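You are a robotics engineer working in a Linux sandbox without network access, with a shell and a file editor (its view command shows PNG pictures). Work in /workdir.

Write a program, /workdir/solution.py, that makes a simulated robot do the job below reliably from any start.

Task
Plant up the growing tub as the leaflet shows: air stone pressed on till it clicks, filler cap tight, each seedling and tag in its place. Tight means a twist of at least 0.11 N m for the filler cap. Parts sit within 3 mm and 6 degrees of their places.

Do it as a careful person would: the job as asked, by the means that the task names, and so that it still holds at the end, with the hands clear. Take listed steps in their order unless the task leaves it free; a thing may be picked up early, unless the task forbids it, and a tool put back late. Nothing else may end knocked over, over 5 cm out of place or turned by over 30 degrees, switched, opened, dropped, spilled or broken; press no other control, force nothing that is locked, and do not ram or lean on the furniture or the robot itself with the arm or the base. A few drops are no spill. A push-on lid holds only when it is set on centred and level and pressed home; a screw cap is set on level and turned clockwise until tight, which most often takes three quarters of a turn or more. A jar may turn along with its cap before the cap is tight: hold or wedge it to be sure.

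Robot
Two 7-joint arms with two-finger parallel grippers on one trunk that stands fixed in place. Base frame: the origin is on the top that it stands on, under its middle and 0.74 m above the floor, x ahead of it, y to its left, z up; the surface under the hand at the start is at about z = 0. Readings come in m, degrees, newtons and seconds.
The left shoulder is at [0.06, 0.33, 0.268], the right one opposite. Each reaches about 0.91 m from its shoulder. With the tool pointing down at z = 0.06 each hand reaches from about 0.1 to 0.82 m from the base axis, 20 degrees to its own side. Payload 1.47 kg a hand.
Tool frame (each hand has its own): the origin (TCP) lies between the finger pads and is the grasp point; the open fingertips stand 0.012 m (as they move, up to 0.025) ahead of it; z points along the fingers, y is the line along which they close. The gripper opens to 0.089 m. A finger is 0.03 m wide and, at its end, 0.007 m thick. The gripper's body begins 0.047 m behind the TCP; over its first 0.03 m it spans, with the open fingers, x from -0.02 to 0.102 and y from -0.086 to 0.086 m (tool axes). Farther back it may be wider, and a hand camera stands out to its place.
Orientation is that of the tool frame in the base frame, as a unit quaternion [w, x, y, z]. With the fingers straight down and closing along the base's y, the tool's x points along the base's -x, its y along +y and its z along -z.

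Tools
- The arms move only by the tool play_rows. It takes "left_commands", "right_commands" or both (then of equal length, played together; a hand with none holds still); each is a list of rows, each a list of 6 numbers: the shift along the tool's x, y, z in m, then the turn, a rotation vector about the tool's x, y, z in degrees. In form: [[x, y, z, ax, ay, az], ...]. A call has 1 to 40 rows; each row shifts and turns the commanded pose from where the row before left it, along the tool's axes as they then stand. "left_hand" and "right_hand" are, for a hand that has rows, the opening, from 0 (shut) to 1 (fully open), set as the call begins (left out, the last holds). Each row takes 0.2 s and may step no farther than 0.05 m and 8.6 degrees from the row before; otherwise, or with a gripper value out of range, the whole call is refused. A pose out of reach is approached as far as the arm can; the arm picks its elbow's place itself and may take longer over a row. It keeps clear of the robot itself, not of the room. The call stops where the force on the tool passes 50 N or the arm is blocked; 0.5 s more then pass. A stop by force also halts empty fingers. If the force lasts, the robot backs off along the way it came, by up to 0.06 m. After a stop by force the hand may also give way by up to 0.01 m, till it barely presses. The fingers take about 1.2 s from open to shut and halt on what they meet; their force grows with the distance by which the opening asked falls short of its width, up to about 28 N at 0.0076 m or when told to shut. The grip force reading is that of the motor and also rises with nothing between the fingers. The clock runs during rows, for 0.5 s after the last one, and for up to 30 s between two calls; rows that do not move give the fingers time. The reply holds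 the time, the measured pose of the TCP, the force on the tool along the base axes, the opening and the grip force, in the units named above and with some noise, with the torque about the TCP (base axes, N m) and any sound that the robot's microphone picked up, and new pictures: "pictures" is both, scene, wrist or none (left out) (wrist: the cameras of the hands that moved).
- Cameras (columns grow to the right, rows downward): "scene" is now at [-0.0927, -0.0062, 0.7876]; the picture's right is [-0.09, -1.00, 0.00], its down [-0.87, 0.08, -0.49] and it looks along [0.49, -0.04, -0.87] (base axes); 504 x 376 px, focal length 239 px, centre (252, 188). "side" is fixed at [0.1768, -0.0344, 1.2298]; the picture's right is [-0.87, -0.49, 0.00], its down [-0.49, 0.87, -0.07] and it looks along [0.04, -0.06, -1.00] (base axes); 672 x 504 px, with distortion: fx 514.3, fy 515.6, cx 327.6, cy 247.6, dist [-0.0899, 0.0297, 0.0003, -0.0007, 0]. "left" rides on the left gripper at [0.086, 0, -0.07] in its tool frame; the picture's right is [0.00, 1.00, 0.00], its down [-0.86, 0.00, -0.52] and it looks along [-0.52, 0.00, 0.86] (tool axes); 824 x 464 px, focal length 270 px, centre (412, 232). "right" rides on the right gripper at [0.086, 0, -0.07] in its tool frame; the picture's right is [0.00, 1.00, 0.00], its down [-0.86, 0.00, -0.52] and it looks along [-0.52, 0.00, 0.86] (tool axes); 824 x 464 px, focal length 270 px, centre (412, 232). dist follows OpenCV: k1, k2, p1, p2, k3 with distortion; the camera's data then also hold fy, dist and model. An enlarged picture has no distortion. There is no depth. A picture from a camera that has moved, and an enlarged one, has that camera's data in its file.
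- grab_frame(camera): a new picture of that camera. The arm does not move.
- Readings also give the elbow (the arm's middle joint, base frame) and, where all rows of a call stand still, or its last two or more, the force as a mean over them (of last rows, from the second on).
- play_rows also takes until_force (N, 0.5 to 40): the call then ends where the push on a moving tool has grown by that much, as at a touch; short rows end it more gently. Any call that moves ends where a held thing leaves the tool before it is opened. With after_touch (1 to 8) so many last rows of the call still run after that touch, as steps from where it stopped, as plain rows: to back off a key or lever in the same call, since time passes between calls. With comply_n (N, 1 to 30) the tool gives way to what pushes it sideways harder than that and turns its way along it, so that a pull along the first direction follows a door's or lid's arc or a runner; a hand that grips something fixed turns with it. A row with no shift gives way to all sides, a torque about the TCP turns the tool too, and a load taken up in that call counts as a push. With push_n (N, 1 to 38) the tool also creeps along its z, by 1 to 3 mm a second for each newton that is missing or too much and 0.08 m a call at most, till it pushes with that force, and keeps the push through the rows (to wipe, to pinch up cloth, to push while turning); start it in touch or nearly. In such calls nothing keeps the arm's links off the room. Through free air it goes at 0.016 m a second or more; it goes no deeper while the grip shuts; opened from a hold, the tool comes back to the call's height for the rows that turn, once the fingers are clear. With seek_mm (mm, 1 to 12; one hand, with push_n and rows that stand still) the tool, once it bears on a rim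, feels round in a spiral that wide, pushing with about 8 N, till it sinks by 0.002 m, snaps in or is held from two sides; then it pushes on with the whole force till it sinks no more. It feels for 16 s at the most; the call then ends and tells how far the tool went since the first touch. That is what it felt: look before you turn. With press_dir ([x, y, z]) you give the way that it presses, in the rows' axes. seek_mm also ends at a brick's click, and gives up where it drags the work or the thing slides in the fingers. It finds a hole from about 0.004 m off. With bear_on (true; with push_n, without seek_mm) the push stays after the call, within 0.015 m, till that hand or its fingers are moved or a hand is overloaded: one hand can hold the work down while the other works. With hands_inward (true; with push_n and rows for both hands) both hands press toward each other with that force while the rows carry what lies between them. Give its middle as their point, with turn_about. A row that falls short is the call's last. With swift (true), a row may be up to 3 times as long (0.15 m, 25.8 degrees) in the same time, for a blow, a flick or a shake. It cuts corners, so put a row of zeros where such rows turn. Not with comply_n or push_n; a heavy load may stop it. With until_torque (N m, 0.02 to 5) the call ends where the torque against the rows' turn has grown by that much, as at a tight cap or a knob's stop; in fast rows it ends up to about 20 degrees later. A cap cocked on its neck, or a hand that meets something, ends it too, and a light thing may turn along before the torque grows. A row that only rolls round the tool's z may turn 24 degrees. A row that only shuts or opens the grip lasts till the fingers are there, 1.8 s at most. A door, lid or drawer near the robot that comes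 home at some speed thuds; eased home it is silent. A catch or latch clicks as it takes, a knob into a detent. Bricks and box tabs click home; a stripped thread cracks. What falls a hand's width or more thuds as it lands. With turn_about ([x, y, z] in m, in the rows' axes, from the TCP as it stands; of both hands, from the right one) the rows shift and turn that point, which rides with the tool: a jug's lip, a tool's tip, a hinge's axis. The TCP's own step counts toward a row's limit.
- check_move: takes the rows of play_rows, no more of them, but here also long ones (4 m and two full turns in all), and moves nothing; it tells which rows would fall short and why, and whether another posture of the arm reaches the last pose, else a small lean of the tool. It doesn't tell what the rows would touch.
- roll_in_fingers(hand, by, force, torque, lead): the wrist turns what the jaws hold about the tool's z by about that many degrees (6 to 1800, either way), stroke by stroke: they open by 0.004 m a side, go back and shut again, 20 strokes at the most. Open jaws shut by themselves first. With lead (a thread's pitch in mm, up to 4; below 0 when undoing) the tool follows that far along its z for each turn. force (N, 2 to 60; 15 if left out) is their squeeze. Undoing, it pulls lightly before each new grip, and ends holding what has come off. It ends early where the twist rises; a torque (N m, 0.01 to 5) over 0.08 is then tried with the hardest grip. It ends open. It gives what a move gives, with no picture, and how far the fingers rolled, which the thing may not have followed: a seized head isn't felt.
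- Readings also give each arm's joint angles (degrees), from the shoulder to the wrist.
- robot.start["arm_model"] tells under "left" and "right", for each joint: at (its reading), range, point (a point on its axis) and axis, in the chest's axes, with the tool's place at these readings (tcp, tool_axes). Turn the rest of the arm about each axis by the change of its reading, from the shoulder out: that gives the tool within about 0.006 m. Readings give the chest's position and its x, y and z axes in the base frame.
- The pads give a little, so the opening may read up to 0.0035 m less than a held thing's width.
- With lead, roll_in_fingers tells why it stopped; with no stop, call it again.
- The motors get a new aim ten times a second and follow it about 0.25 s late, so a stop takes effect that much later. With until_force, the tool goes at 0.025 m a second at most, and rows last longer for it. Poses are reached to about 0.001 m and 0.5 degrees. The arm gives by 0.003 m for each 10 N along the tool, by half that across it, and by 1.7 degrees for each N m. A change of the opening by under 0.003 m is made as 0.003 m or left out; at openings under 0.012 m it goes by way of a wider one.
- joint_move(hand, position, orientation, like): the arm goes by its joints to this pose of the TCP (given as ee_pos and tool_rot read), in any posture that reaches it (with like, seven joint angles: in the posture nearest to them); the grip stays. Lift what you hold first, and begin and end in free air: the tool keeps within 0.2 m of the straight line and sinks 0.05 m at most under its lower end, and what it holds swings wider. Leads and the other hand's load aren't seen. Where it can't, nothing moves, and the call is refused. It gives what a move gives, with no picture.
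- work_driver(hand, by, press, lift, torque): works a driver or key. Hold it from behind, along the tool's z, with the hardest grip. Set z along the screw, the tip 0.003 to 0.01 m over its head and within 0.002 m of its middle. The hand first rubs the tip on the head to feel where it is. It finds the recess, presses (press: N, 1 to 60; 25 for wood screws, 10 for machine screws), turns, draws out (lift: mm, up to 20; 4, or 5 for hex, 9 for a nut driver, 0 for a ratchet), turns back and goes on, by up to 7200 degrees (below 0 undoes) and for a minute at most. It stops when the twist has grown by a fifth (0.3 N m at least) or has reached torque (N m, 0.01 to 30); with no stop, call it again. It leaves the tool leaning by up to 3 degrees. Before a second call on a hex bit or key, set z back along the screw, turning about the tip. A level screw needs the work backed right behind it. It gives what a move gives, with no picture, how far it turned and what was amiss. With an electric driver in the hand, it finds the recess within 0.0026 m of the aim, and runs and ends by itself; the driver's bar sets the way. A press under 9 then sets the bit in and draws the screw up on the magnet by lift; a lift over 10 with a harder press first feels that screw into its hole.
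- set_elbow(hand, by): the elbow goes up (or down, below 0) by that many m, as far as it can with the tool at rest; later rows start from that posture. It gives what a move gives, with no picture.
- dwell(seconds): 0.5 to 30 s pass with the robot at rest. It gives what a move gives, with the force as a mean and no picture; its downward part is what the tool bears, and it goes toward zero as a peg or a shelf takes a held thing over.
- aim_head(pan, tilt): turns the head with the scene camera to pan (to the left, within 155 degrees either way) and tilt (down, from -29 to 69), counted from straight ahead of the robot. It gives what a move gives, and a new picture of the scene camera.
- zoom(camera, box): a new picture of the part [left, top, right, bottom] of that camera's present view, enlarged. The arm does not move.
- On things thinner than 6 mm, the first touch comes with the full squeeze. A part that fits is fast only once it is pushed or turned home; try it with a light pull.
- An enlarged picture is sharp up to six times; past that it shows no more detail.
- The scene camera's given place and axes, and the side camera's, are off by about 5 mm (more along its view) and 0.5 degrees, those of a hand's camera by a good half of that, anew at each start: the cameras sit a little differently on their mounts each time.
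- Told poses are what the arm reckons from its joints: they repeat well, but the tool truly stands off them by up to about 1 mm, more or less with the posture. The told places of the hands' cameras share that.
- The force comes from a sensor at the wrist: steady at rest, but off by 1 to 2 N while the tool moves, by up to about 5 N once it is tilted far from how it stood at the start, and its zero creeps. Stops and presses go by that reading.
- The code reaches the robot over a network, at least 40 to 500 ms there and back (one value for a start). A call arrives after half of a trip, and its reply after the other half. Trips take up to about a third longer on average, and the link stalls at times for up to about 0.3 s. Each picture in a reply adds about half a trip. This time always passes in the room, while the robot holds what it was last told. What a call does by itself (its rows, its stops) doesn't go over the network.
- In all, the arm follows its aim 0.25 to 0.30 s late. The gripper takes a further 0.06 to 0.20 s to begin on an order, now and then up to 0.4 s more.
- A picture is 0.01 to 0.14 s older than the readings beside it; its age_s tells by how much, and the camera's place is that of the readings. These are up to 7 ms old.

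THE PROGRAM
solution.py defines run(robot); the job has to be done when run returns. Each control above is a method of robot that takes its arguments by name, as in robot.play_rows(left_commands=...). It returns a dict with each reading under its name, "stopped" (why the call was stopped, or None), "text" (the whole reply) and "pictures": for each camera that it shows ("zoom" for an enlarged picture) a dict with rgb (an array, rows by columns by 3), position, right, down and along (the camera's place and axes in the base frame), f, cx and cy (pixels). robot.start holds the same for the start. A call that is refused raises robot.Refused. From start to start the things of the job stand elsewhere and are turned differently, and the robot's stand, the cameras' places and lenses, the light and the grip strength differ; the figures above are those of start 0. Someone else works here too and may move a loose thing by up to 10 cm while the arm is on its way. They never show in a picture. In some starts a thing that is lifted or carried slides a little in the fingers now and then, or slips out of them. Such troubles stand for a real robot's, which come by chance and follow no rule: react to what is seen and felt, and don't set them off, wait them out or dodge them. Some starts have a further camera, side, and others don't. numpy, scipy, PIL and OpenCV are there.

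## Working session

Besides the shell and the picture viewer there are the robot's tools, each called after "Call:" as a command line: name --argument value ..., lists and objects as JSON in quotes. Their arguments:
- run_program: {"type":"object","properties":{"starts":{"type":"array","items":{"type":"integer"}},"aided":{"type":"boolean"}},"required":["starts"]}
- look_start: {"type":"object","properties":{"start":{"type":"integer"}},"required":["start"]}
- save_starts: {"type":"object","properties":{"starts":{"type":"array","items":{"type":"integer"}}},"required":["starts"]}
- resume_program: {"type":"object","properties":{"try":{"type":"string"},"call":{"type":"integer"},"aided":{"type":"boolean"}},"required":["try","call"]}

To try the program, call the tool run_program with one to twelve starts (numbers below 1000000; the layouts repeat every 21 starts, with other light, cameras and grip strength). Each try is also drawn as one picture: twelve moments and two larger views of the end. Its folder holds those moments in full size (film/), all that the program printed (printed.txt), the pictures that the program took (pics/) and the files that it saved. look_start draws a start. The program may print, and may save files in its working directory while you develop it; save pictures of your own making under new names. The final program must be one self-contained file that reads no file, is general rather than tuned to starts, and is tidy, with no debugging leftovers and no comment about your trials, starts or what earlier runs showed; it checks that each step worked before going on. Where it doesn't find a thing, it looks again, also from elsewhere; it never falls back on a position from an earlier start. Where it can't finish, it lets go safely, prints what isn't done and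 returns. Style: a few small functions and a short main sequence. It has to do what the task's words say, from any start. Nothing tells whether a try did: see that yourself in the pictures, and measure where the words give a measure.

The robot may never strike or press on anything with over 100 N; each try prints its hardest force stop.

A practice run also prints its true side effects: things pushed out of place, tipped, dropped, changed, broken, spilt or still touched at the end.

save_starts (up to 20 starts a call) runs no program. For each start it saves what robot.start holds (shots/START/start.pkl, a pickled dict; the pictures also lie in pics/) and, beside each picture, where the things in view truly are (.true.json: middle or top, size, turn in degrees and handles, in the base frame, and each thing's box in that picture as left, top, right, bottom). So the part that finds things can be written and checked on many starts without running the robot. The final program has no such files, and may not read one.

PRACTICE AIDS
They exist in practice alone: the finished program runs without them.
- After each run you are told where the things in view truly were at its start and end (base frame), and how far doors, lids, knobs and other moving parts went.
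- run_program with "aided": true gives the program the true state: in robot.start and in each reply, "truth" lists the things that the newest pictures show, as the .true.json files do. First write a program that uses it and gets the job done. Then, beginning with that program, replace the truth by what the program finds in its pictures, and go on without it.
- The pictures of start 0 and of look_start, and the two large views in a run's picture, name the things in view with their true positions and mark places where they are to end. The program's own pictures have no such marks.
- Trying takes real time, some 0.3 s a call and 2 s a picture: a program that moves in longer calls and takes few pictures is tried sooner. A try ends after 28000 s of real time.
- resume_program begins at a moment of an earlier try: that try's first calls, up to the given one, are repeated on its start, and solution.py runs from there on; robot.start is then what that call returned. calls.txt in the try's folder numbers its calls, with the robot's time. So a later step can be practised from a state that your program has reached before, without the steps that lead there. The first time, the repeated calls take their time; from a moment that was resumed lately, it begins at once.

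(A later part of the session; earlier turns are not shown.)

Call:
run_program --starts '[106,107,108,109,110,111,112,113,114,115,116,117]' --aided false

```text
start 106: the program ran to its end; ended at 1655 s after 735 calls; force stops 0; side effects: none; picture: runs/045_start106/film.png
truly, at the start (base frame, m): growing tub middle [0.336, -0.268, 0.043], turned 68.0 degrees; tub lid middle [0.471, 0.109, 0.02], turned -62.0 degrees; net pot middle [0.359, -0.498, 0.018], turned -101.0 degrees; green basil seedling middle [0.293, -0.707, 0.039], turned -35.0 degrees; control tag middle [0.455, -0.674, 0.046], turned -90.0 degrees; net pot middle [0.098, -0.44, 0.018], turned 131.0 degrees; green basil seedling middle [0.185, -0.608, 0.039], turned -156.0 degrees; experiment tag middle [0.455, -0.578, 0.046], turned -90.0 degrees; net pot middle [0.323, -0.622, 0.018], turned 157.0 degrees; purple basil seedling middle [0.103, -0.713, 0.039], turned -120.0 degrees; control tag middle [0.455, -0.626, 0.046], turned -90.0 degrees; net pot middle [0.206, -0.792, 0.018], turned 145.0 degrees; purple basil seedling middle [0.624, -0.613, 0.039], turned -85.0 degrees; experiment tag middle [0.455, -0.722, 0.046], turned -90.0 degrees; air stone middle [0.271, 0.11, 0.015], turned -100.0 degrees; filler cap middle [0.095, 0.033, 0.009], turned 100.0 degrees
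truly, at the end (base frame, m): growing tub middle [0.336, -0.267, 0.043], turned 66.0 degrees; tub lid middle [0.344, -0.27, 0.095], turned -114.0 degrees; net pot middle [0.332, -0.191, 0.081], turned -32.0 degrees; green basil seedling middle [0.357, -0.347, 0.105], turned -23.0 degrees; control tag middle [0.335, -0.398, 0.123], turned 66.0 degrees; net pot middle [0.41, -0.226, 0.081], turned -7.0 degrees; green basil seedling middle [0.41, -0.226, 0.105], turned -74.0 degrees; experiment tag middle [0.353, -0.14, 0.123], turned 66.0 degrees; net pot middle [0.278, -0.312, 0.081], turned -140.0 degrees; purple basil seedling middle [0.277, -0.312, 0.105], turned -16.0 degrees; control tag middle [0.256, -0.364, 0.123], turned 66.0 degrees; net pot middle [0.357, -0.347, 0.081], turned 165.0 degrees; purple basil seedling middle [0.331, -0.191, 0.105], turned -30.0 degrees; experiment tag middle [0.432, -0.175, 0.123], turned 66.0 degrees; air stone middle [0.344, -0.271, 0.033], turned -142.0 degrees; filler cap middle [0.344, -0.27, 0.109], turned 72.0 degrees
calls 736 t None real 2203

start 107: the program ran to its end; ended at 1210 s after 568 calls; force stops 0; side effects: none; picture: runs/045_start107/film.png
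truly, at the start (base frame, m): growing tub middle [0.332, 0.065, 0.043], turned -171.0 degrees; tub lid middle [0.414, 0.385, 0.02], turned -178.0 degrees; net pot middle [0.193, -0.115, 0.018], turned 179.0 degrees; green basil seedling middle [0.264, -0.385, 0.039], turned 26.0 degrees; control tag middle [0.455, -0.374, 0.046], turned -90.0 degrees; net pot middle [0.357, -0.243, 0.018], turned 84.0 degrees; green basil seedling middle [0.334, -0.163, 0.039], turned -154.0 degrees; experiment tag middle [0.455, -0.278, 0.046], turned -90.0 degrees; net pot middle [0.176, -0.354, 0.018], turned 7.0 degrees; purple basil seedling middle [0.397, -0.318, 0.039], turned -28.0 degrees; control tag middle [0.455, -0.326, 0.046], turned -90.0 degrees; net pot middle [0.162, -0.231, 0.018], turned -148.0 degrees; purple basil seedling middle [0.633, -0.319, 0.039], turned 118.0 degrees; experiment tag middle [0.455, -0.422, 0.046], turned -90.0 degrees; air stone middle [0.255, 0.253, 0.015], turned 107.0 degrees; filler cap middle [0.165, 0.256, 0.009], turned -153.0 degrees
truly, at the end (base frame, m): growing tub middle [0.331, 0.067, 0.043], turned -172.0 degrees; tub lid middle [0.33, 0.075, 0.095], turned -171.0 degrees; net pot middle [0.272, 0.022, 0.081], turned 106.0 degrees; green basil seedling middle [0.388, 0.127, 0.105], turned -131.0 degrees; control tag middle [0.444, 0.134, 0.123], turned 9.0 degrees; net pot middle [0.403, 0.042, 0.081], turned 100.0 degrees; green basil seedling middle [0.257, 0.107, 0.105], turned -145.0 degrees; experiment tag middle [0.216, 0.014, 0.123], turned -171.0 degrees; net pot middle [0.388, 0.128, 0.081], turned -50.0 degrees; purple basil seedling middle [0.271, 0.022, 0.105], turned -123.0 degrees; control tag middle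 [0.457, 0.049, 0.123], turned -171.0 degrees; net pot middle [0.259, 0.107, 0.081], turned 132.0 degrees; purple basil seedling middle [0.402, 0.043, 0.105], turned 168.0 degrees; experiment tag middle [0.203, 0.099, 0.123], turned -171.0 degrees; air stone middle [0.33, 0.075, 0.033], turned 111.0 degrees; filler cap middle [0.33, 0.075, 0.109], turned -109.0 degrees
calls 569 t None real 1827

start 108: the program ran to its end; ended at 1835 s after 873 calls; force stops 0; side effects: none; picture: runs/045_start108/film.png
truly, at the start (base frame, m): growing tub middle [0.312, -0.239, 0.043], turned 176.0 degrees; tub lid middle [0.391, 0.065, 0.02], turned -93.0 degrees; net pot middle [0.523, -0.737, 0.018], turned 129.0 degrees; green basil seedling middle [0.192, -0.682, 0.039], turned -75.0 degrees; control tag middle [0.413, -0.672, 0.046], turned -61.0 degrees; net pot middle [0.032, -0.566, 0.018], turned -82.0 degrees; green basil seedling middle [0.288, -0.605, 0.039], turned -164.0 degrees; experiment tag middle [0.366, -0.588, 0.046], turned -61.0 degrees; net pot middle [0.369, -0.445, 0.018], turned 76.0 degrees; purple basil seedling middle [0.568, -0.572, 0.039], turned -143.0 degrees; control tag middle [0.389, -0.63, 0.046], turned -61.0 degrees; net pot middle [0.062, -0.779, 0.018], turned -116.0 degrees; purple basil seedling middle [0.262, -0.388, 0.039], turned -135.0 degrees; experiment tag middle [0.436, -0.714, 0.046], turned -61.0 degrees; air stone middle [0.229, -0.004, 0.015], turned 135.0 degrees; filler cap middle [0.049, -0.149, 0.009], turned -123.0 degrees
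truly, at the end (base frame, m): growing tub middle [0.33, -0.185, 0.043], turned 175.0 degrees; tub lid middle [0.331, -0.177, 0.095], turned 175.0 degrees; net pot middle [0.27, -0.128, 0.081], turned -125.0 degrees; green basil seedling middle [0.401, -0.139, 0.105], turned 26.0 degrees; control tag middle [0.457, -0.144, 0.123], turned -4.0 degrees; net pot middle [0.401, -0.139, 0.081], turned 62.0 degrees; green basil seedling middle [0.27, -0.128, 0.105], turned -71.0 degrees; experiment tag middle [0.207, -0.208, 0.123], turned -5.0 degrees; net pot middle [0.262, -0.214, 0.081], turned 149.0 degrees; purple basil seedling middle [0.393, -0.225, 0.105], turned -36.0 degrees; control tag middle [0.45, -0.232, 0.123], turned -5.0 degrees; net pot middle [0.394, -0.225, 0.081], turned 28.0 degrees; purple basil seedling middle [0.263, -0.213, 0.105], turned -33.0 degrees; experiment tag middle [0.214, -0.122, 0.123], turned -5.0 degrees; air stone middle [0.33, -0.177, 0.033], turned 101.0 degrees; filler cap middle [0.331, -0.177, 0.109], turned -144.0 degrees
calls 874 t None real 2356

start 109: the program ran to its end; ended at 1047 s after 474 calls; force stops 0; side effects: none; picture: runs/045_start109/film.png
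truly, at the start (base frame, m): growing tub middle [0.288, 0.142, 0.043], turned -96.0 degrees; tub lid middle [0.494, 0.447, 0.02], turned -19.0 degrees; net pot middle [0.549, -0.236, 0.018], turned -111.0 degrees; green basil seedling middle [0.332, -0.187, 0.039], turned -87.0 degrees; control tag middle [0.457, -0.273, 0.046], turned -94.0 degrees; net pot middle [0.183, -0.147, 0.018], turned 15.0 degrees; green basil seedling middle [0.618, -0.328, 0.039], turned 73.0 degrees; experiment tag middle [0.464, -0.178, 0.046], turned -94.0 degrees; net pot middle [0.063, -0.223, 0.018], turned -167.0 degrees; purple basil seedling middle [0.135, 0.023, 0.039], turned 82.0 degrees; control tag middle [0.46, -0.225, 0.046], turned -94.0 degrees; net pot middle [0.292, -0.387, 0.018], turned 107.0 degrees; purple basil seedling middle [0.332, -0.279, 0.039], turned -125.0 degrees; experiment tag middle [0.453, -0.321, 0.046], turned -94.0 degrees; air stone middle [0.438, 0.196, 0.015], turned -171.0 degrees; filler cap middle [0.279, 0.524, 0.009], turned -128.0 degrees
truly, at the end (base frame, m): growing tub middle [0.289, 0.144, 0.043], turned -98.0 degrees; tub lid middle [0.28, 0.146, 0.095], turned -98.0 degrees; net pot middle [0.332, 0.206, 0.081], turned -117.0 degrees; green basil seedling middle [0.229, 0.086, 0.105], turned -81.0 degrees; control tag middle [0.253, 0.273, 0.123], turned 83.0 degrees; net pot middle [0.315, 0.074, 0.081], turned -37.0 degrees; green basil seedling middle [0.247, 0.217, 0.105], turned 37.0 degrees; experiment tag middle [0.309, 0.019, 0.123], turned -98.0 degrees; net pot middle [0.229, 0.085, 0.081], turned 63.0 degrees; purple basil seedling middle [0.314, 0.076, 0.105], turned -29.0 degrees; control tag middle [0.341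, 0.261, 0.123], turned -98.0 degrees; net pot middle [0.248, 0.218, 0.081], turned 50.0 degrees; purple basil seedling middle [0.332, 0.206, 0.105], turned -70.0 degrees; experiment tag middle [0.222, 0.031, 0.123], turned -98.0 degrees; air stone middle [0.281, 0.145, 0.033], turned -172.0 degrees; filler cap middle [0.28, 0.146, 0.109], turned 160.0 degrees
calls 475 t None real 1560

start 110: the program ran to its end; ended at 1329 s after 628 calls; force stops 0; side effects: none; picture: runs/045_start110/film.png
truly, at the start (base frame, m): growing tub middle [0.272, -0.127, 0.043], turned -1.0 degrees; tub lid middle [0.434, 0.297, 0.02], turned 99.0 degrees; net pot middle [0.189, -0.366, 0.018], turned 170.0 degrees; green basil seedling middle [0.325, -0.588, 0.039], turned 89.0 degrees; control tag middle [0.451, -0.49, 0.046], turned -90.0 degrees; net pot middle [0.291, -0.487, 0.018], turned 71.0 degrees; green basil seedling middle [0.45, -0.618, 0.039], turned 28.0 degrees; experiment tag middle [0.451, -0.394, 0.046], turned -90.0 degrees; net pot middle [0.136, -0.493, 0.018], turned -14.0 degrees; purple basil seedling middle [0.386, -0.587, 0.039], turned -102.0 degrees; control tag middle [0.451, -0.442, 0.046], turned -90.0 degrees; net pot middle [0.252, -0.586, 0.018], turned 152.0 degrees; purple basil seedling middle [0.299, -0.357, 0.039], turned 86.0 degrees; experiment tag middle [0.451, -0.538, 0.046], turned -90.0 degrees; air stone middle [0.315, 0.087, 0.015], turned 0.0 degrees; filler cap middle [0.179, 0.084, 0.009], turned 102.0 degrees
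truly, at the end (base frame, m): growing tub middle [0.273, -0.124, 0.043], turned -11.0 degrees; tub lid middle [0.271, -0.131, 0.095], turned -11.0 degrees; net pot middle [0.344, -0.101, 0.081], turned -62.0 degrees; green basil seedling middle [0.327, -0.185, 0.105], turned -88.0 degrees; control tag middle [0.142, -0.152, 0.123], turned -11.0 degrees; net pot middle [0.327, -0.185, 0.081], turned 159.0 degrees; green basil seedling middle [0.197, -0.16, 0.105], turned 53.0 degrees; experiment tag middle [0.399, -0.113, 0.123], turned -11.0 degrees; net pot middle [0.215, -0.077, 0.081], turned 116.0 degrees; purple basil seedling middle [0.216, -0.077, 0.105], turned 19.0 degrees; control tag middle [0.16, -0.065, 0.123], turned -11.0 degrees; net pot middle [0.197, -0.16, 0.081], turned -110.0 degrees; purple basil seedling middle [0.343, -0.101, 0.105], turned 112.0 degrees; experiment tag middle [0.382, -0.196, 0.123], turned -11.0 degrees; air stone middle [0.272, -0.132, 0.033], turned -51.0 degrees; filler cap middle [0.271, -0.131, 0.109], turned 101.0 degrees
calls 629 t None real 2006

start 111: the program ran to its end; ended at 1050 s after 512 calls; force stops 0; side effects: none; picture: runs/045_start111/film.png
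truly, at the start (base frame, m): growing tub middle [0.357, 0.061, 0.043], turned 92.0 degrees; tub lid middle [0.396, 0.435, 0.02], turned 170.0 degrees; net pot middle [0.539, -0.252, 0.018], turned -154.0 degrees; green basil seedling middle [0.144, -0.048, 0.039], turned 175.0 degrees; control tag middle [0.455, -0.274, 0.046], turned -90.0 degrees; net pot middle [0.181, -0.164, 0.018], turned 91.0 degrees; green basil seedling middle [0.285, -0.211, 0.039], turned 65.0 degrees; experiment tag middle [0.455, -0.178, 0.046], turned -90.0 degrees; net pot middle [0.338, -0.304, 0.018], turned 46.0 degrees; purple basil seedling middle [0.238, -0.276, 0.039], turned -18.0 degrees; control tag middle [0.455, -0.226, 0.046], turned -90.0 degrees; net pot middle [0.052, -0.198, 0.018], turned -6.0 degrees; purple basil seedling middle [0.237, -0.347, 0.039], turned -67.0 degrees; experiment tag middle [0.455, -0.322, 0.046], turned -90.0 degrees; air stone middle [0.132, 0.407, 0.015], turned -145.0 degrees; filler cap middle [0.156, 0.215, 0.009], turned 18.0 degrees
truly, at the end (base frame, m): growing tub middle [0.357, 0.061, 0.043], turned 82.0 degrees; tub lid middle [0.366, 0.06, 0.095], turned 83.0 degrees; net pot middle [0.417, 0.119, 0.081], turned -147.0 degrees; green basil seedling middle [0.417, 0.118, 0.105], turned -140.0 degrees; control tag middle [0.391, -0.067, 0.123], turned -97.0 degrees; net pot middle [0.332, 0.13, 0.081], turned -16.0 degrees; green basil seedling middle [0.4, -0.011, 0.105], turned 75.0 degrees; experiment tag middle [0.339, 0.186, 0.123], turned -97.0 degrees; net pot middle [0.314, 0.0, 0.081], turned 59.0 degrees; purple basil seedling middle [0.331, 0.13, 0.105], turned 173.0 degrees; control tag middle [0.305, -0.055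, 0.123], turned -97.0 degrees; net pot middle [0.4, -0.011, 0.081], turned -35.0 degrees; purple basil seedling middle [0.316, -0.001, 0.105], turned -128.0 degrees; experiment tag middle [0.424, 0.175, 0.123], turned -97.0 degrees; air stone middle [0.365, 0.06, 0.033], turned 63.0 degrees; filler cap middle [0.366, 0.06, 0.109], turned 17.0 degrees
calls 513 t None real 1543

start 112: the program ran to its end; ended at 1072 s after 465 calls; force stops 0; side effects: none; picture: runs/045_start112/film.png
truly, at the start (base frame, m): growing tub middle [0.242, -0.285, 0.043], turned 86.0 degrees; tub lid middle [0.398, 0.072, 0.02], turned -8.0 degrees; net pot middle [0.159, -0.802, 0.018], turned 123.0 degrees; green basil seedling middle [0.358, -0.721, 0.039], turned 12.0 degrees; control tag middle [0.455, -0.674, 0.046], turned -90.0 degrees; net pot middle [0.139, -0.549, 0.018], turned -163.0 degrees; green basil seedling middle [0.181, -0.707, 0.039], turned 168.0 degrees; experiment tag middle [0.455, -0.578, 0.046], turned -90.0 degrees; net pot middle [0.302, -0.559, 0.018], turned -122.0 degrees; purple basil seedling middle [0.278, -0.66, 0.039], turned -149.0 degrees; control tag middle [0.455, -0.626, 0.046], turned -90.0 degrees; net pot middle [0.589, -0.754, 0.018], turned -62.0 degrees; purple basil seedling middle [0.443, -0.478, 0.039], turned 112.0 degrees; experiment tag middle [0.455, -0.722, 0.046], turned -90.0 degrees; air stone middle [0.068, -0.141, 0.015], turned 144.0 degrees; filler cap middle [0.132, -0.064, 0.009], turned 114.0 degrees
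truly, at the end (base frame, m): growing tub middle [0.244, -0.282, 0.043], turned 73.0 degrees; tub lid middle [0.252, -0.285, 0.095], turned 74.0 degrees; net pot middle [0.194, -0.336, 0.081], turned 77.0 degrees; green basil seedling middle [0.312, -0.234, 0.105], turned 89.0 degrees; control tag middle [0.26, -0.414, 0.123], turned -106.0 degrees; net pot middle [0.23, -0.21, 0.081], turned -59.0 degrees; green basil seedling middle [0.276, -0.36, 0.105], turned -118.0 degrees; experiment tag middle [0.245, -0.155, 0.123], turned 73.0 degrees; net pot middle [0.311, -0.235, 0.081], turned -54.0 degrees; purple basil seedling middle [0.193, -0.336, 0.105], turned -77.0 degrees; control tag middle [0.177, -0.39, 0.123], turned 73.0 degrees; net pot middle [0.276, -0.36, 0.081], turned -27.0 degrees; purple basil seedling middle [0.229, -0.209, 0.105], turned 154.0 degrees; experiment tag middle [0.327, -0.18, 0.123], turned 74.0 degrees; air stone middle [0.252, -0.284, 0.033], turned 133.0 degrees; filler cap middle [0.252, -0.285, 0.109], turned 112.0 degrees
calls 466 t None real 1578

start 113: the program ran to its end; ended at 1168 s after 581 calls; force stops 0; side effects: none; picture: runs/045_start113/film.png
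truly, at the start (base frame, m): growing tub middle [0.228, -0.089, 0.043], turned 69.0 degrees; tub lid middle [0.383, 0.263, 0.02], turned -89.0 degrees; net pot middle [0.421, -0.075, 0.018], turned -92.0 degrees; green basil seedling middle [0.456, -0.334, 0.039], turned -49.0 degrees; control tag middle [0.469, -0.497, 0.046], turned -104.0 degrees; net pot middle [0.306, -0.579, 0.018], turned 159.0 degrees; green basil seedling middle [0.189, -0.319, 0.039], turned -58.0 degrees; experiment tag middle [0.492, -0.404, 0.046], turned -104.0 degrees; net pot middle [0.167, -0.428, 0.018], turned -122.0 degrees; purple basil seedling middle [0.383, -0.584, 0.039], turned 10.0 degrees; control tag middle [0.481, -0.45, 0.046], turned -104.0 degrees; net pot middle [0.278, -0.476, 0.018], turned 152.0 degrees; purple basil seedling middle [0.273, -0.312, 0.039], turned -23.0 degrees; experiment tag middle [0.458, -0.544, 0.046], turned -104.0 degrees; air stone middle [0.156, 0.175, 0.015], turned 108.0 degrees; filler cap middle [0.204, 0.272, 0.009], turned 144.0 degrees
truly, at the end (base frame, m): growing tub middle [0.23, -0.086, 0.043], turned 55.0 degrees; tub lid middle [0.236, -0.09, 0.095], turned -125.0 degrees; net pot middle [0.238, -0.012, 0.081], turned -102.0 degrees; green basil seedling middle [0.233, -0.17, 0.105], turned -5.0 degrees; control tag middle [0.199, -0.213, 0.123], turned 55.0 degrees; net pot middle [0.233, -0.169, 0.081], turned -155.0 degrees; green basil seedling middle [0.309, -0.062, 0.105], turned -5.0 degrees; experiment tag middle [0.272, 0.034, 0.123], turned -125.0 degrees; net pot middle [0.309, -0.062, 0.081], turned -38.0 degrees; purple basil seedling middle [0.162, -0.12, 0.105], turned 115.0 degrees; control tag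 middle [0.13, -0.166, 0.123], turned 55.0 degrees; net pot middle [0.163, -0.119, 0.081], turned -150.0 degrees; purple basil seedling middle [0.24, -0.012, 0.105], turned -109.0 degrees; experiment tag middle [0.341, -0.016, 0.123], turned 55.0 degrees; air stone middle [0.236, -0.09, 0.033], turned 50.0 degrees; filler cap middle [0.236, -0.09, 0.109], turned 151.0 degrees
calls 582 t None real 1742

start 114: the program ran to its end; ended at 2646 s after 1100 calls; force stops 0; side effects: none; picture: runs/045_start114/film.png
truly, at the start (base frame, m): growing tub middle [0.28, -0.109, 0.043], turned -137.0 degrees; tub lid middle [0.424, 0.225, 0.02], turned -170.0 degrees; net pot middle [0.053, -0.449, 0.018], turned 118.0 degrees; green basil seedling middle [0.617, -0.51, 0.039], turned 152.0 degrees; control tag middle [0.447, -0.575, 0.046], turned -93.0 degrees; net pot middle [0.206, -0.391, 0.018], turned 158.0 degrees; green basil seedling middle [0.364, -0.7, 0.039], turned 107.0 degrees; experiment tag middle [0.453, -0.479, 0.046], turned -93.0 degrees; net pot middle [0.081, -0.561, 0.018], turned 22.0 degrees; purple basil seedling middle [0.354, -0.36, 0.039], turned -154.0 degrees; control tag middle [0.45, -0.527, 0.046], turned -93.0 degrees; net pot middle [0.192, -0.599, 0.018], turned -170.0 degrees; purple basil seedling middle [0.331, -0.579, 0.039], turned 42.0 degrees; experiment tag middle [0.444, -0.623, 0.046], turned -93.0 degrees; air stone middle [0.172, 0.235, 0.015], turned 94.0 degrees; filler cap middle [0.216, 0.132, 0.009], turned 118.0 degrees
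truly, at the end (base frame, m): growing tub middle [0.281, -0.105, 0.043], turned -147.0 degrees; tub lid middle [0.278, -0.097, 0.1], turned -147.0 degrees; net pot middle [0.204, -0.098, 0.065], turned -22.0 degrees; green basil seedling middle [0.196, -0.096, 0.088], turned -135.0 degrees; control tag middle [0.446, -0.575, 0.046], turned -93.0 degrees; net pot middle [0.248, -0.169, 0.084], turned -104.0 degrees; green basil seedling middle [0.305, -0.024, 0.11], turned -158.0 degrees; experiment tag middle [0.189, -0.195, 0.115], turned 35.0 degrees; net pot middle [0.313, -0.026, 0.088], turned -155.0 degrees; purple basil seedling middle [0.239, -0.167, 0.107], turned -118.0 degrees; control tag middle [0.391, -0.063, 0.156], turned 34.0 degrees; net pot middle [0.356, -0.098, 0.106], turned -132.0 degrees; purple basil seedling middle [0.348, -0.095, 0.129], turned 122.0 degrees; experiment tag middle [0.145, -0.124, 0.096], turned 35.0 degrees; air stone middle [0.276, -0.098, 0.033], turned 48.0 degrees; filler cap middle [0.274, -0.095, 0.113], turned 95.0 degrees
calls 1101 t None real 3615

start 115: the program ran to its end; ended at 1384 s after 567 calls; force stops 0; side effects: none; picture: runs/045_start115/film.png
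truly, at the start (base frame, m): growing tub middle [0.263, 0.034, 0.043], turned 171.0 degrees; tub lid middle [0.492, 0.4, 0.02], turned 21.0 degrees; net pot middle [0.255, -0.222, 0.018], turned 100.0 degrees; green basil seedling middle [0.56, -0.31, 0.039], turned -118.0 degrees; control tag middle [0.456, -0.386, 0.046], turned -88.0 degrees; net pot middle [0.033, -0.118, 0.018], turned 148.0 degrees; green basil seedling middle [0.295, -0.14, 0.039], turned 164.0 degrees; experiment tag middle [0.453, -0.29, 0.046], turned -88.0 degrees; net pot middle [0.361, -0.337, 0.018], turned -91.0 degrees; purple basil seedling middle [0.385, -0.255, 0.039], turned -130.0 degrees; control tag middle [0.454, -0.338, 0.046], turned -88.0 degrees; net pot middle [0.206, -0.387, 0.018], turned -24.0 degrees; purple basil seedling middle [0.295, -0.378, 0.039], turned -125.0 degrees; experiment tag middle [0.457, -0.434, 0.046], turned -88.0 degrees; air stone middle [0.251, 0.287, 0.015], turned 109.0 degrees; filler cap middle [0.126, 0.23, 0.009], turned 33.0 degrees
truly, at the end (base frame, m): growing tub middle [0.262, 0.036, 0.043], turned 168.0 degrees; tub lid middle [0.263, 0.044, 0.095], turned -11.0 degrees; net pot middle [0.207, 0.099, 0.081], turned -89.0 degrees; green basil seedling middle [0.336, 0.074, 0.105], turned -58.0 degrees; control tag middle [0.391, 0.062, 0.123], turned -11.0 degrees; net pot middle [0.189, 0.014, 0.081], turned -41.0 degrees; green basil seedling middle [0.207, 0.099, 0.105], turned 168.0 degrees; experiment tag middle [0.134, 0.024, 0.123], turned 169.0 degrees; net pot middle [0.32, -0.011, 0.081], turned -69.0 degrees; purple basil seedling middle [0.19, 0.015, 0.105], turned -145.0 degrees; control tag middle [0.375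, -0.022, 0.123], turned -12.0 degrees; net pot middle [0.337, 0.073, 0.081], turned -42.0 degrees; purple basil seedling middle [0.32, -0.011, 0.105], turned -57.0 degrees; experiment tag middle [0.151, 0.109, 0.123], turned 169.0 degrees; air stone middle [0.263, 0.044, 0.033], turned 73.0 degrees; filler cap middle [0.263, 0.044, 0.109], turned -13.0 degrees
calls 568 t None real 1885

start 116: the program ran to its end; ended at 1066 s after 442 calls; force stops 0; side effects: none; picture: runs/045_start116/film.png
truly, at the start (base frame, m): growing tub middle [0.289, -0.289, 0.043], turned -88.0 degrees; tub lid middle [0.43, 0.082, 0.02], turned -153.0 degrees; net pot middle [0.263, -0.561, 0.018], turned 103.0 degrees; green basil seedling middle [0.309, -0.49, 0.039], turned -52.0 degrees; control tag middle [0.428, -0.674, 0.046], turned -96.0 degrees; net pot middle [0.523, -0.646, 0.018], turned 141.0 degrees; green basil seedling middle [0.293, -0.762, 0.039], turned 82.0 degrees; experiment tag middle [0.438, -0.578, 0.046], turned -96.0 degrees; net pot middle [0.095, -0.534, 0.018], turned -78.0 degrees; purple basil seedling middle [0.347, -0.583, 0.039], turned -118.0 degrees; control tag middle [0.433, -0.626, 0.046], turned -96.0 degrees; net pot middle [0.529, -0.735, 0.018], turned 17.0 degrees; purple basil seedling middle [0.449, -0.22, 0.039], turned 136.0 degrees; experiment tag middle [0.424, -0.721, 0.046], turned -96.0 degrees; air stone middle [0.171, -0.081, 0.015], turned -177.0 degrees; filler cap middle [0.169, 0.007, 0.009], turned -34.0 degrees
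truly, at the end (base frame, m): growing tub middle [0.288, -0.288, 0.043], turned -98.0 degrees; tub lid middle [0.281, -0.287, 0.095], turned 82.0 degrees; net pot middle [0.315, -0.358, 0.081], turned 165.0 degrees; green basil seedling middle [0.231, -0.345, 0.105], turned -100.0 degrees; control tag middle [0.256, -0.159, 0.123], turned 82.0 degrees; net pot middle [0.333, -0.227, 0.081], turned -164.0 degrees; green basil seedling middle [0.248, -0.215, 0.105], turned 177.0 degrees; experiment tag middle [0.304, -0.414, 0.123], turned -98.0 degrees; net pot middle [0.229, -0.346, 0.081], turned -8.0 degrees; purple basil seedling middle [0.333, -0.227, 0.105], turned -53.0 degrees; control tag middle [0.341, -0.172, 0.123], turned 82.0 degrees; net pot middle [0.248, -0.215, 0.081], turned 74.0 degrees; purple basil seedling middle [0.314, -0.358, 0.105], turned 83.0 degrees; experiment tag middle [0.222, -0.401, 0.123], turned -98.0 degrees; air stone middle [0.28, -0.287, 0.033], turned -60.0 degrees; filler cap middle [0.281, -0.287, 0.109], turned -95.0 degrees
calls 443 t None real 1359

start 117: the program ran to its end; ended at 1086 s after 534 calls; force stops 0; side effects: none; picture: runs/045_start117/film.png
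truly, at the start (base frame, m): growing tub middle [0.278, -0.286, 0.043], turned 85.0 degrees; tub lid middle [0.479, 0.06, 0.02], turned 155.0 degrees; net pot middle [0.422, -0.49, 0.018], turned 28.0 degrees; green basil seedling middle [0.461, -0.41, 0.039], turned 61.0 degrees; control tag middle [0.416, -0.68, 0.046], turned -82.0 degrees; net pot middle [0.274, -0.508, 0.018], turned -11.0 degrees; green basil seedling middle [0.161, -0.675, 0.039], turned -160.0 degrees; experiment tag middle [0.403, -0.585, 0.046], turned -82.0 degrees; net pot middle [0.15, -0.493, 0.018], turned 95.0 degrees; purple basil seedling middle [0.325, -0.691, 0.039], turned 145.0 degrees; control tag middle [0.41, -0.633, 0.046], turned -82.0 degrees; net pot middle [0.544, -0.706, 0.018], turned 38.0 degrees; purple basil seedling middle [0.437, -0.241, 0.039], turned -172.0 degrees; experiment tag middle [0.423, -0.728, 0.046], turned -82.0 degrees; air stone middle [0.201, -0.089, 0.015], turned 20.0 degrees; filler cap middle [0.103, 0.017, 0.009], turned -92.0 degrees
truly, at the end (base frame, m): growing tub middle [0.279, -0.283, 0.043], turned 73.0 degrees; tub lid middle [0.287, -0.286, 0.095], turned 73.0 degrees; net pot middle [0.347, -0.235, 0.081], turned 89.0 degrees; green basil seedling middle [0.347, -0.235, 0.105], turned -135.0 degrees; control tag middle [0.293, -0.415, 0.123], turned -107.0 degrees; net pot middle [0.265, -0.21, 0.081], turned 50.0 degrees; green basil seedling middle [0.31, -0.362, 0.105], turned -83.0 degrees; experiment tag middle [0.279, -0.156, 0.123], turned 73.0 degrees; net pot middle [0.228, -0.337, 0.081], turned 179.0 degrees; purple basil seedling middle [0.227, -0.337, 0.105], turned 175.0 degrees; control tag middle [0.211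, -0.391, 0.123], turned -106.0 degrees; net pot middle [0.309, -0.362, 0.081], turned 58.0 degrees; purple basil seedling middle [0.265, -0.21, 0.105], turned -114.0 degrees; experiment tag middle [0.362, -0.182, 0.123], turned 73.0 degrees; air stone middle [0.286, -0.285, 0.033], turned -61.0 degrees; filler cap middle [0.287, -0.286, 0.109], turned -109.0 degrees
calls 535 t None real 1499
```

```bash
cd /workdir; ls runs/045_start114; for s in 106 107 108 109 110 111 112 113 115 116 117; do echo == $s; grep -E "SETBACK|SHOVE|CLEAR|identify|left the|Error|REFUSED" runs/045_start$s/notes.txt | cut -c1-110; done; echo == 114;  grep -E "SETBACK|CARRY|SHOVE|CLEAR|identify|left the|Error|REFUSED|thud" runs/045_start114/notes.txt | cut -c1-110 | head -70
```

```text
calls.txt
film
film.png
log.pkl
notes.pkl
notes.txt
pics
printed.txt
solution.py
states.pkl
== 106
SETBACK the lid is not where it was
[166] identify lid d=[-90.4 -21.5   0. ] -179.3/0.0 0.99 6 
     [430] t=969.2 play_rows the held thing left the tool; the commanded p []
SETBACK something slipped out of the right hand
[473] identify green seedling d=[  20.1   14.4 -149.2] 67.7/86.0 1.03 6 
[494] identify net pot d=[0. 0. 0.] 45.0/0.0 1.0 6 lid
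[538] identify green seedling d=[1.  0.3 0. ] -14.6/0.0 1.04 6 
     [643] t=1425.3 play_rows the held thing left the tool; the commanded p []
SETBACK something slipped out of the right hand
[687] identify white tag d=[  0.1   1.6 -30.3] 0.9/2.4 0.95 6 tag holder
[733] identify white tag d=[ 0.3  1.  -0.6] -179.5/0.2 0.9 6 lid
== 107
SETBACK the net pot is not where it was
[331] identify net pot d=[ 16.3 -66.8  -0. ] 3.7/0.0 0.98 6 
== 108
SETBACK the tub did not stay where it was
SETBACK the net pot is not where it was
[369] identify purple seedling d=[-5.5  6.4  0. ] -1.6/0.0 1.05 6 
[391] identify net pot d=[  0.    0.  102.8] -0.7/0.0 0 6 
[413] identify net pot d=[-318.6  268.9   36.8] 174.2/180.0 0.31 6 
[434] identify net pot d=[-49.3 -17.2  17.2] 95.4/74.0 0.23 6 
[455] identify net pot d=[-50.  299.9  42.6] 174.0/156.1 0.48 6 
[477] identify net pot d=[-398.2   14.    17.2] -165.5/74.0 0.33 6 
[499] identify net pot d=[-212.1  258.8   17.2] -156.2/74.0 0.2 6 
[520] identify net pot d=[-215.8  731.1   63. ] 174.9/0.0 0.53 6 lid
SETBACK a net pot is not in sight
[562] identify net pot d=[  0.    0.  102.8] -0.7/0.0 0 6 
[584] identify net pot d=[-583.4  305.     0. ] -0.8/0.0 0.98 6 
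     [735] t=1571.0 play_rows the held thing left the tool; the commanded p []
SETBACK something slipped out of the right hand
[779] identify orange tag d=[ -1.1   0.9 -30.2] 0.0/0.0 0.91 6 tag holder
[824] identify orange tag d=[0. 0. 0.] -180.0/0.0 0.97 6 lid
== 109
== 110
SETBACK the air stone is not where it was
[121] identify air stone d=[-22.1  89.9  -0. ] -11.7/0.0 0.98 6 
     [510] t=1075.6 play_rows the held thing left the tool; the commanded p []
SETBACK something slipped out of the right hand
[554] identify white tag d=[ -0.8   0.2 -28.5] -0.5/1.3 0.89 6 tag holder
[602] identify white tag d=[0. 0. 0.] -180.0/0.0 0.92 6 lid
== 111
== 112
== 113
SETBACK the net pot is not where it was
[312] identify net pot d=[-55.7   2.8   0. ] 0.6/0.0 0.93 6 
== 115
     [456] t=1097.8 play_rows the held thing left the tool; the commanded p []
SETBACK something slipped out of the right hand
[498] identify white tag d=[  0.6  -0.1 -31.9] 0.9/3.5 0.89 6 tag holder
[542] identify white tag d=[0.2 0.6 0.2] 179.8/0.6 0.88 6 lid
== 116
== 117
SETBACK the lid did not stay where it was
     [259] t=559.4 joint_move the held thing left the tool; the commanded p ['heard: thud']
SETBACK something slipped out of the right hand
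[302] identify net pot d=[ -13.4  -11.1 -192.7] -16.3/0.0 1.0 6 
== 114
[68] CARRY air stone left 0.0 -> 0.0 lean 24.0 24.0 10.4 26.0
[92] CARRY air stone left 0.0 -> 0.0 lean 0.0 0.0 13.99 26.0
[117] CARRY lid left 0.0 -> 0.0 lean 0.0 0.0 13.85 26.0
[163] CARRY filler cap left 0.0 -> 0.0 lean 0.0 0.0 11.29 26.0
SETBACK the filler cap is not where it was
[214] identify filler cap d=[59.2 26.4 -0. ] 9.6/0.0 1.0 6 
[214] CARRY filler cap left 0.0 -> 0.0 lean 0.0 0.0 11.41 26.0
[236] CARRY net pot right 0.0 -> 0.0 lean 24.0 24.0 7.71 26.0
[260] CARRY net pot right 0.0 -> 0.0 lean 12.0 12.0 10.71 26.0
[283] CARRY net pot right 0.0 -> 0.0 lean 36.0 36.0 7.71 26.0
[306] CARRY net pot right 0.0 -> 0.0 lean 12.0 12.0 10.71 26.0
[329] CARRY net pot right 0.0 -> 0.0 lean 0.0 0.0 13.71 26.0
[352] CARRY net pot right 0.0 -> 0.0 lean 0.0 0.0 9.81 26.0
[375] CARRY purple seedling right 0.0 -> 0.0 lean 0.0 0.0 14.33 26.0
[398] CARRY green seedling right 0.0 -> 0.0 lean 0.0 0.0 14.33 26.0
SETBACK the green seedling does not go into its place
[501] identify green seedling d=[-2.   0.2  4.3] -0.3/0.0 1.03 6 
[523] identify net pot d=[0. 0. 0.] 0.0/0.0 1.0 6 lid
[523] CARRY green seedling right 0.0 -> 0.0 lean 0.0 0.0 14.32 26.0
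[548] CARRY purple seedling right 0.0 -> 0.0 lean 0.0 0.0 14.35 26.0
[571] CARRY green seedling right 0.0 -> 0.0 lean 0.0 0.0 14.32 26.0
[594] CARRY orange tag right 0.0 -> 0.0 lean 0.0 0.0 13.57 26.0
[617] CARRY orange tag right 0.0 -> 0.0 lean 0.0 0.0 13.76 26.0
[642] CARRY white tag right 0.0 -> 0.0 lean 0.0 0.0 13.67 26.0
[686] identify white tag d=[-1.6  1.3  0.3] 0.6/6.8 0.94 6 lid
[686] CARRY white tag left 6.79 -> 0.0 lean 6.77 0.63 13.37 26.0
SETBACK the lid is not where it was
[782] identify white tag d=[  90.5 -106.6 -133.2] -165.1/0.0 0.53 6 
[803] identify white tag d=[-104.8  -16.1  -26. ] 102.2/84.4 0.53 6 
[826] identify white tag d=[-241.8    0.4  -22.9] 32.0/92.2 0.59 6 
[847] identify white tag d=[-183.9 -180.7  -43.1] -19.3/90.0 0.64 6 
[871] identify white tag d=[-401.   453.6 -133.2] -164.3/0.0 0.61 6 
[893] identify white tag d=[ 323.6 -108.  -133.2] -44.3/0.0 0.19 6 
[914] identify white tag d=[-194.5  -67.4  -37.4] 80.8/78.0 0.52 6 
SETBACK a white tag is not in sight
[914] CARRY white tag right 0.0 -> 0.0 lean 0.0 0.0 13.73 26.0
SETBACK the lid is not where it was
[979] identify white tag d=[-0.3  0.6  0.1] -0.0/0.0 0.92 6 tag holder
[1000] identify white tag d=[-37.   68.4 -45.4] -5.7/9.2 0.61 6 lid
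[1021] identify white tag d=[-213.8 -122.1  -32.3] -161.0/12.6 0.57 6 
[1039] identify white tag d=[-229.5  -78.6  -37.4] -137.4/78.0 0.55 5 
[1061] identify white tag d=[-102.2  -30.2  -31.7] -71.4/71.9 0.55 6 
[1083] identify white tag d=[-136.7   71.4 -133.2] 157.1/0.0 0.82 6 
    identify(room, thing, places[:7])
  File "solution.py", line 1168, in identify
    if len(LOG) > LIMIT: raise SystemError('call limit')
SystemError: call limit
```

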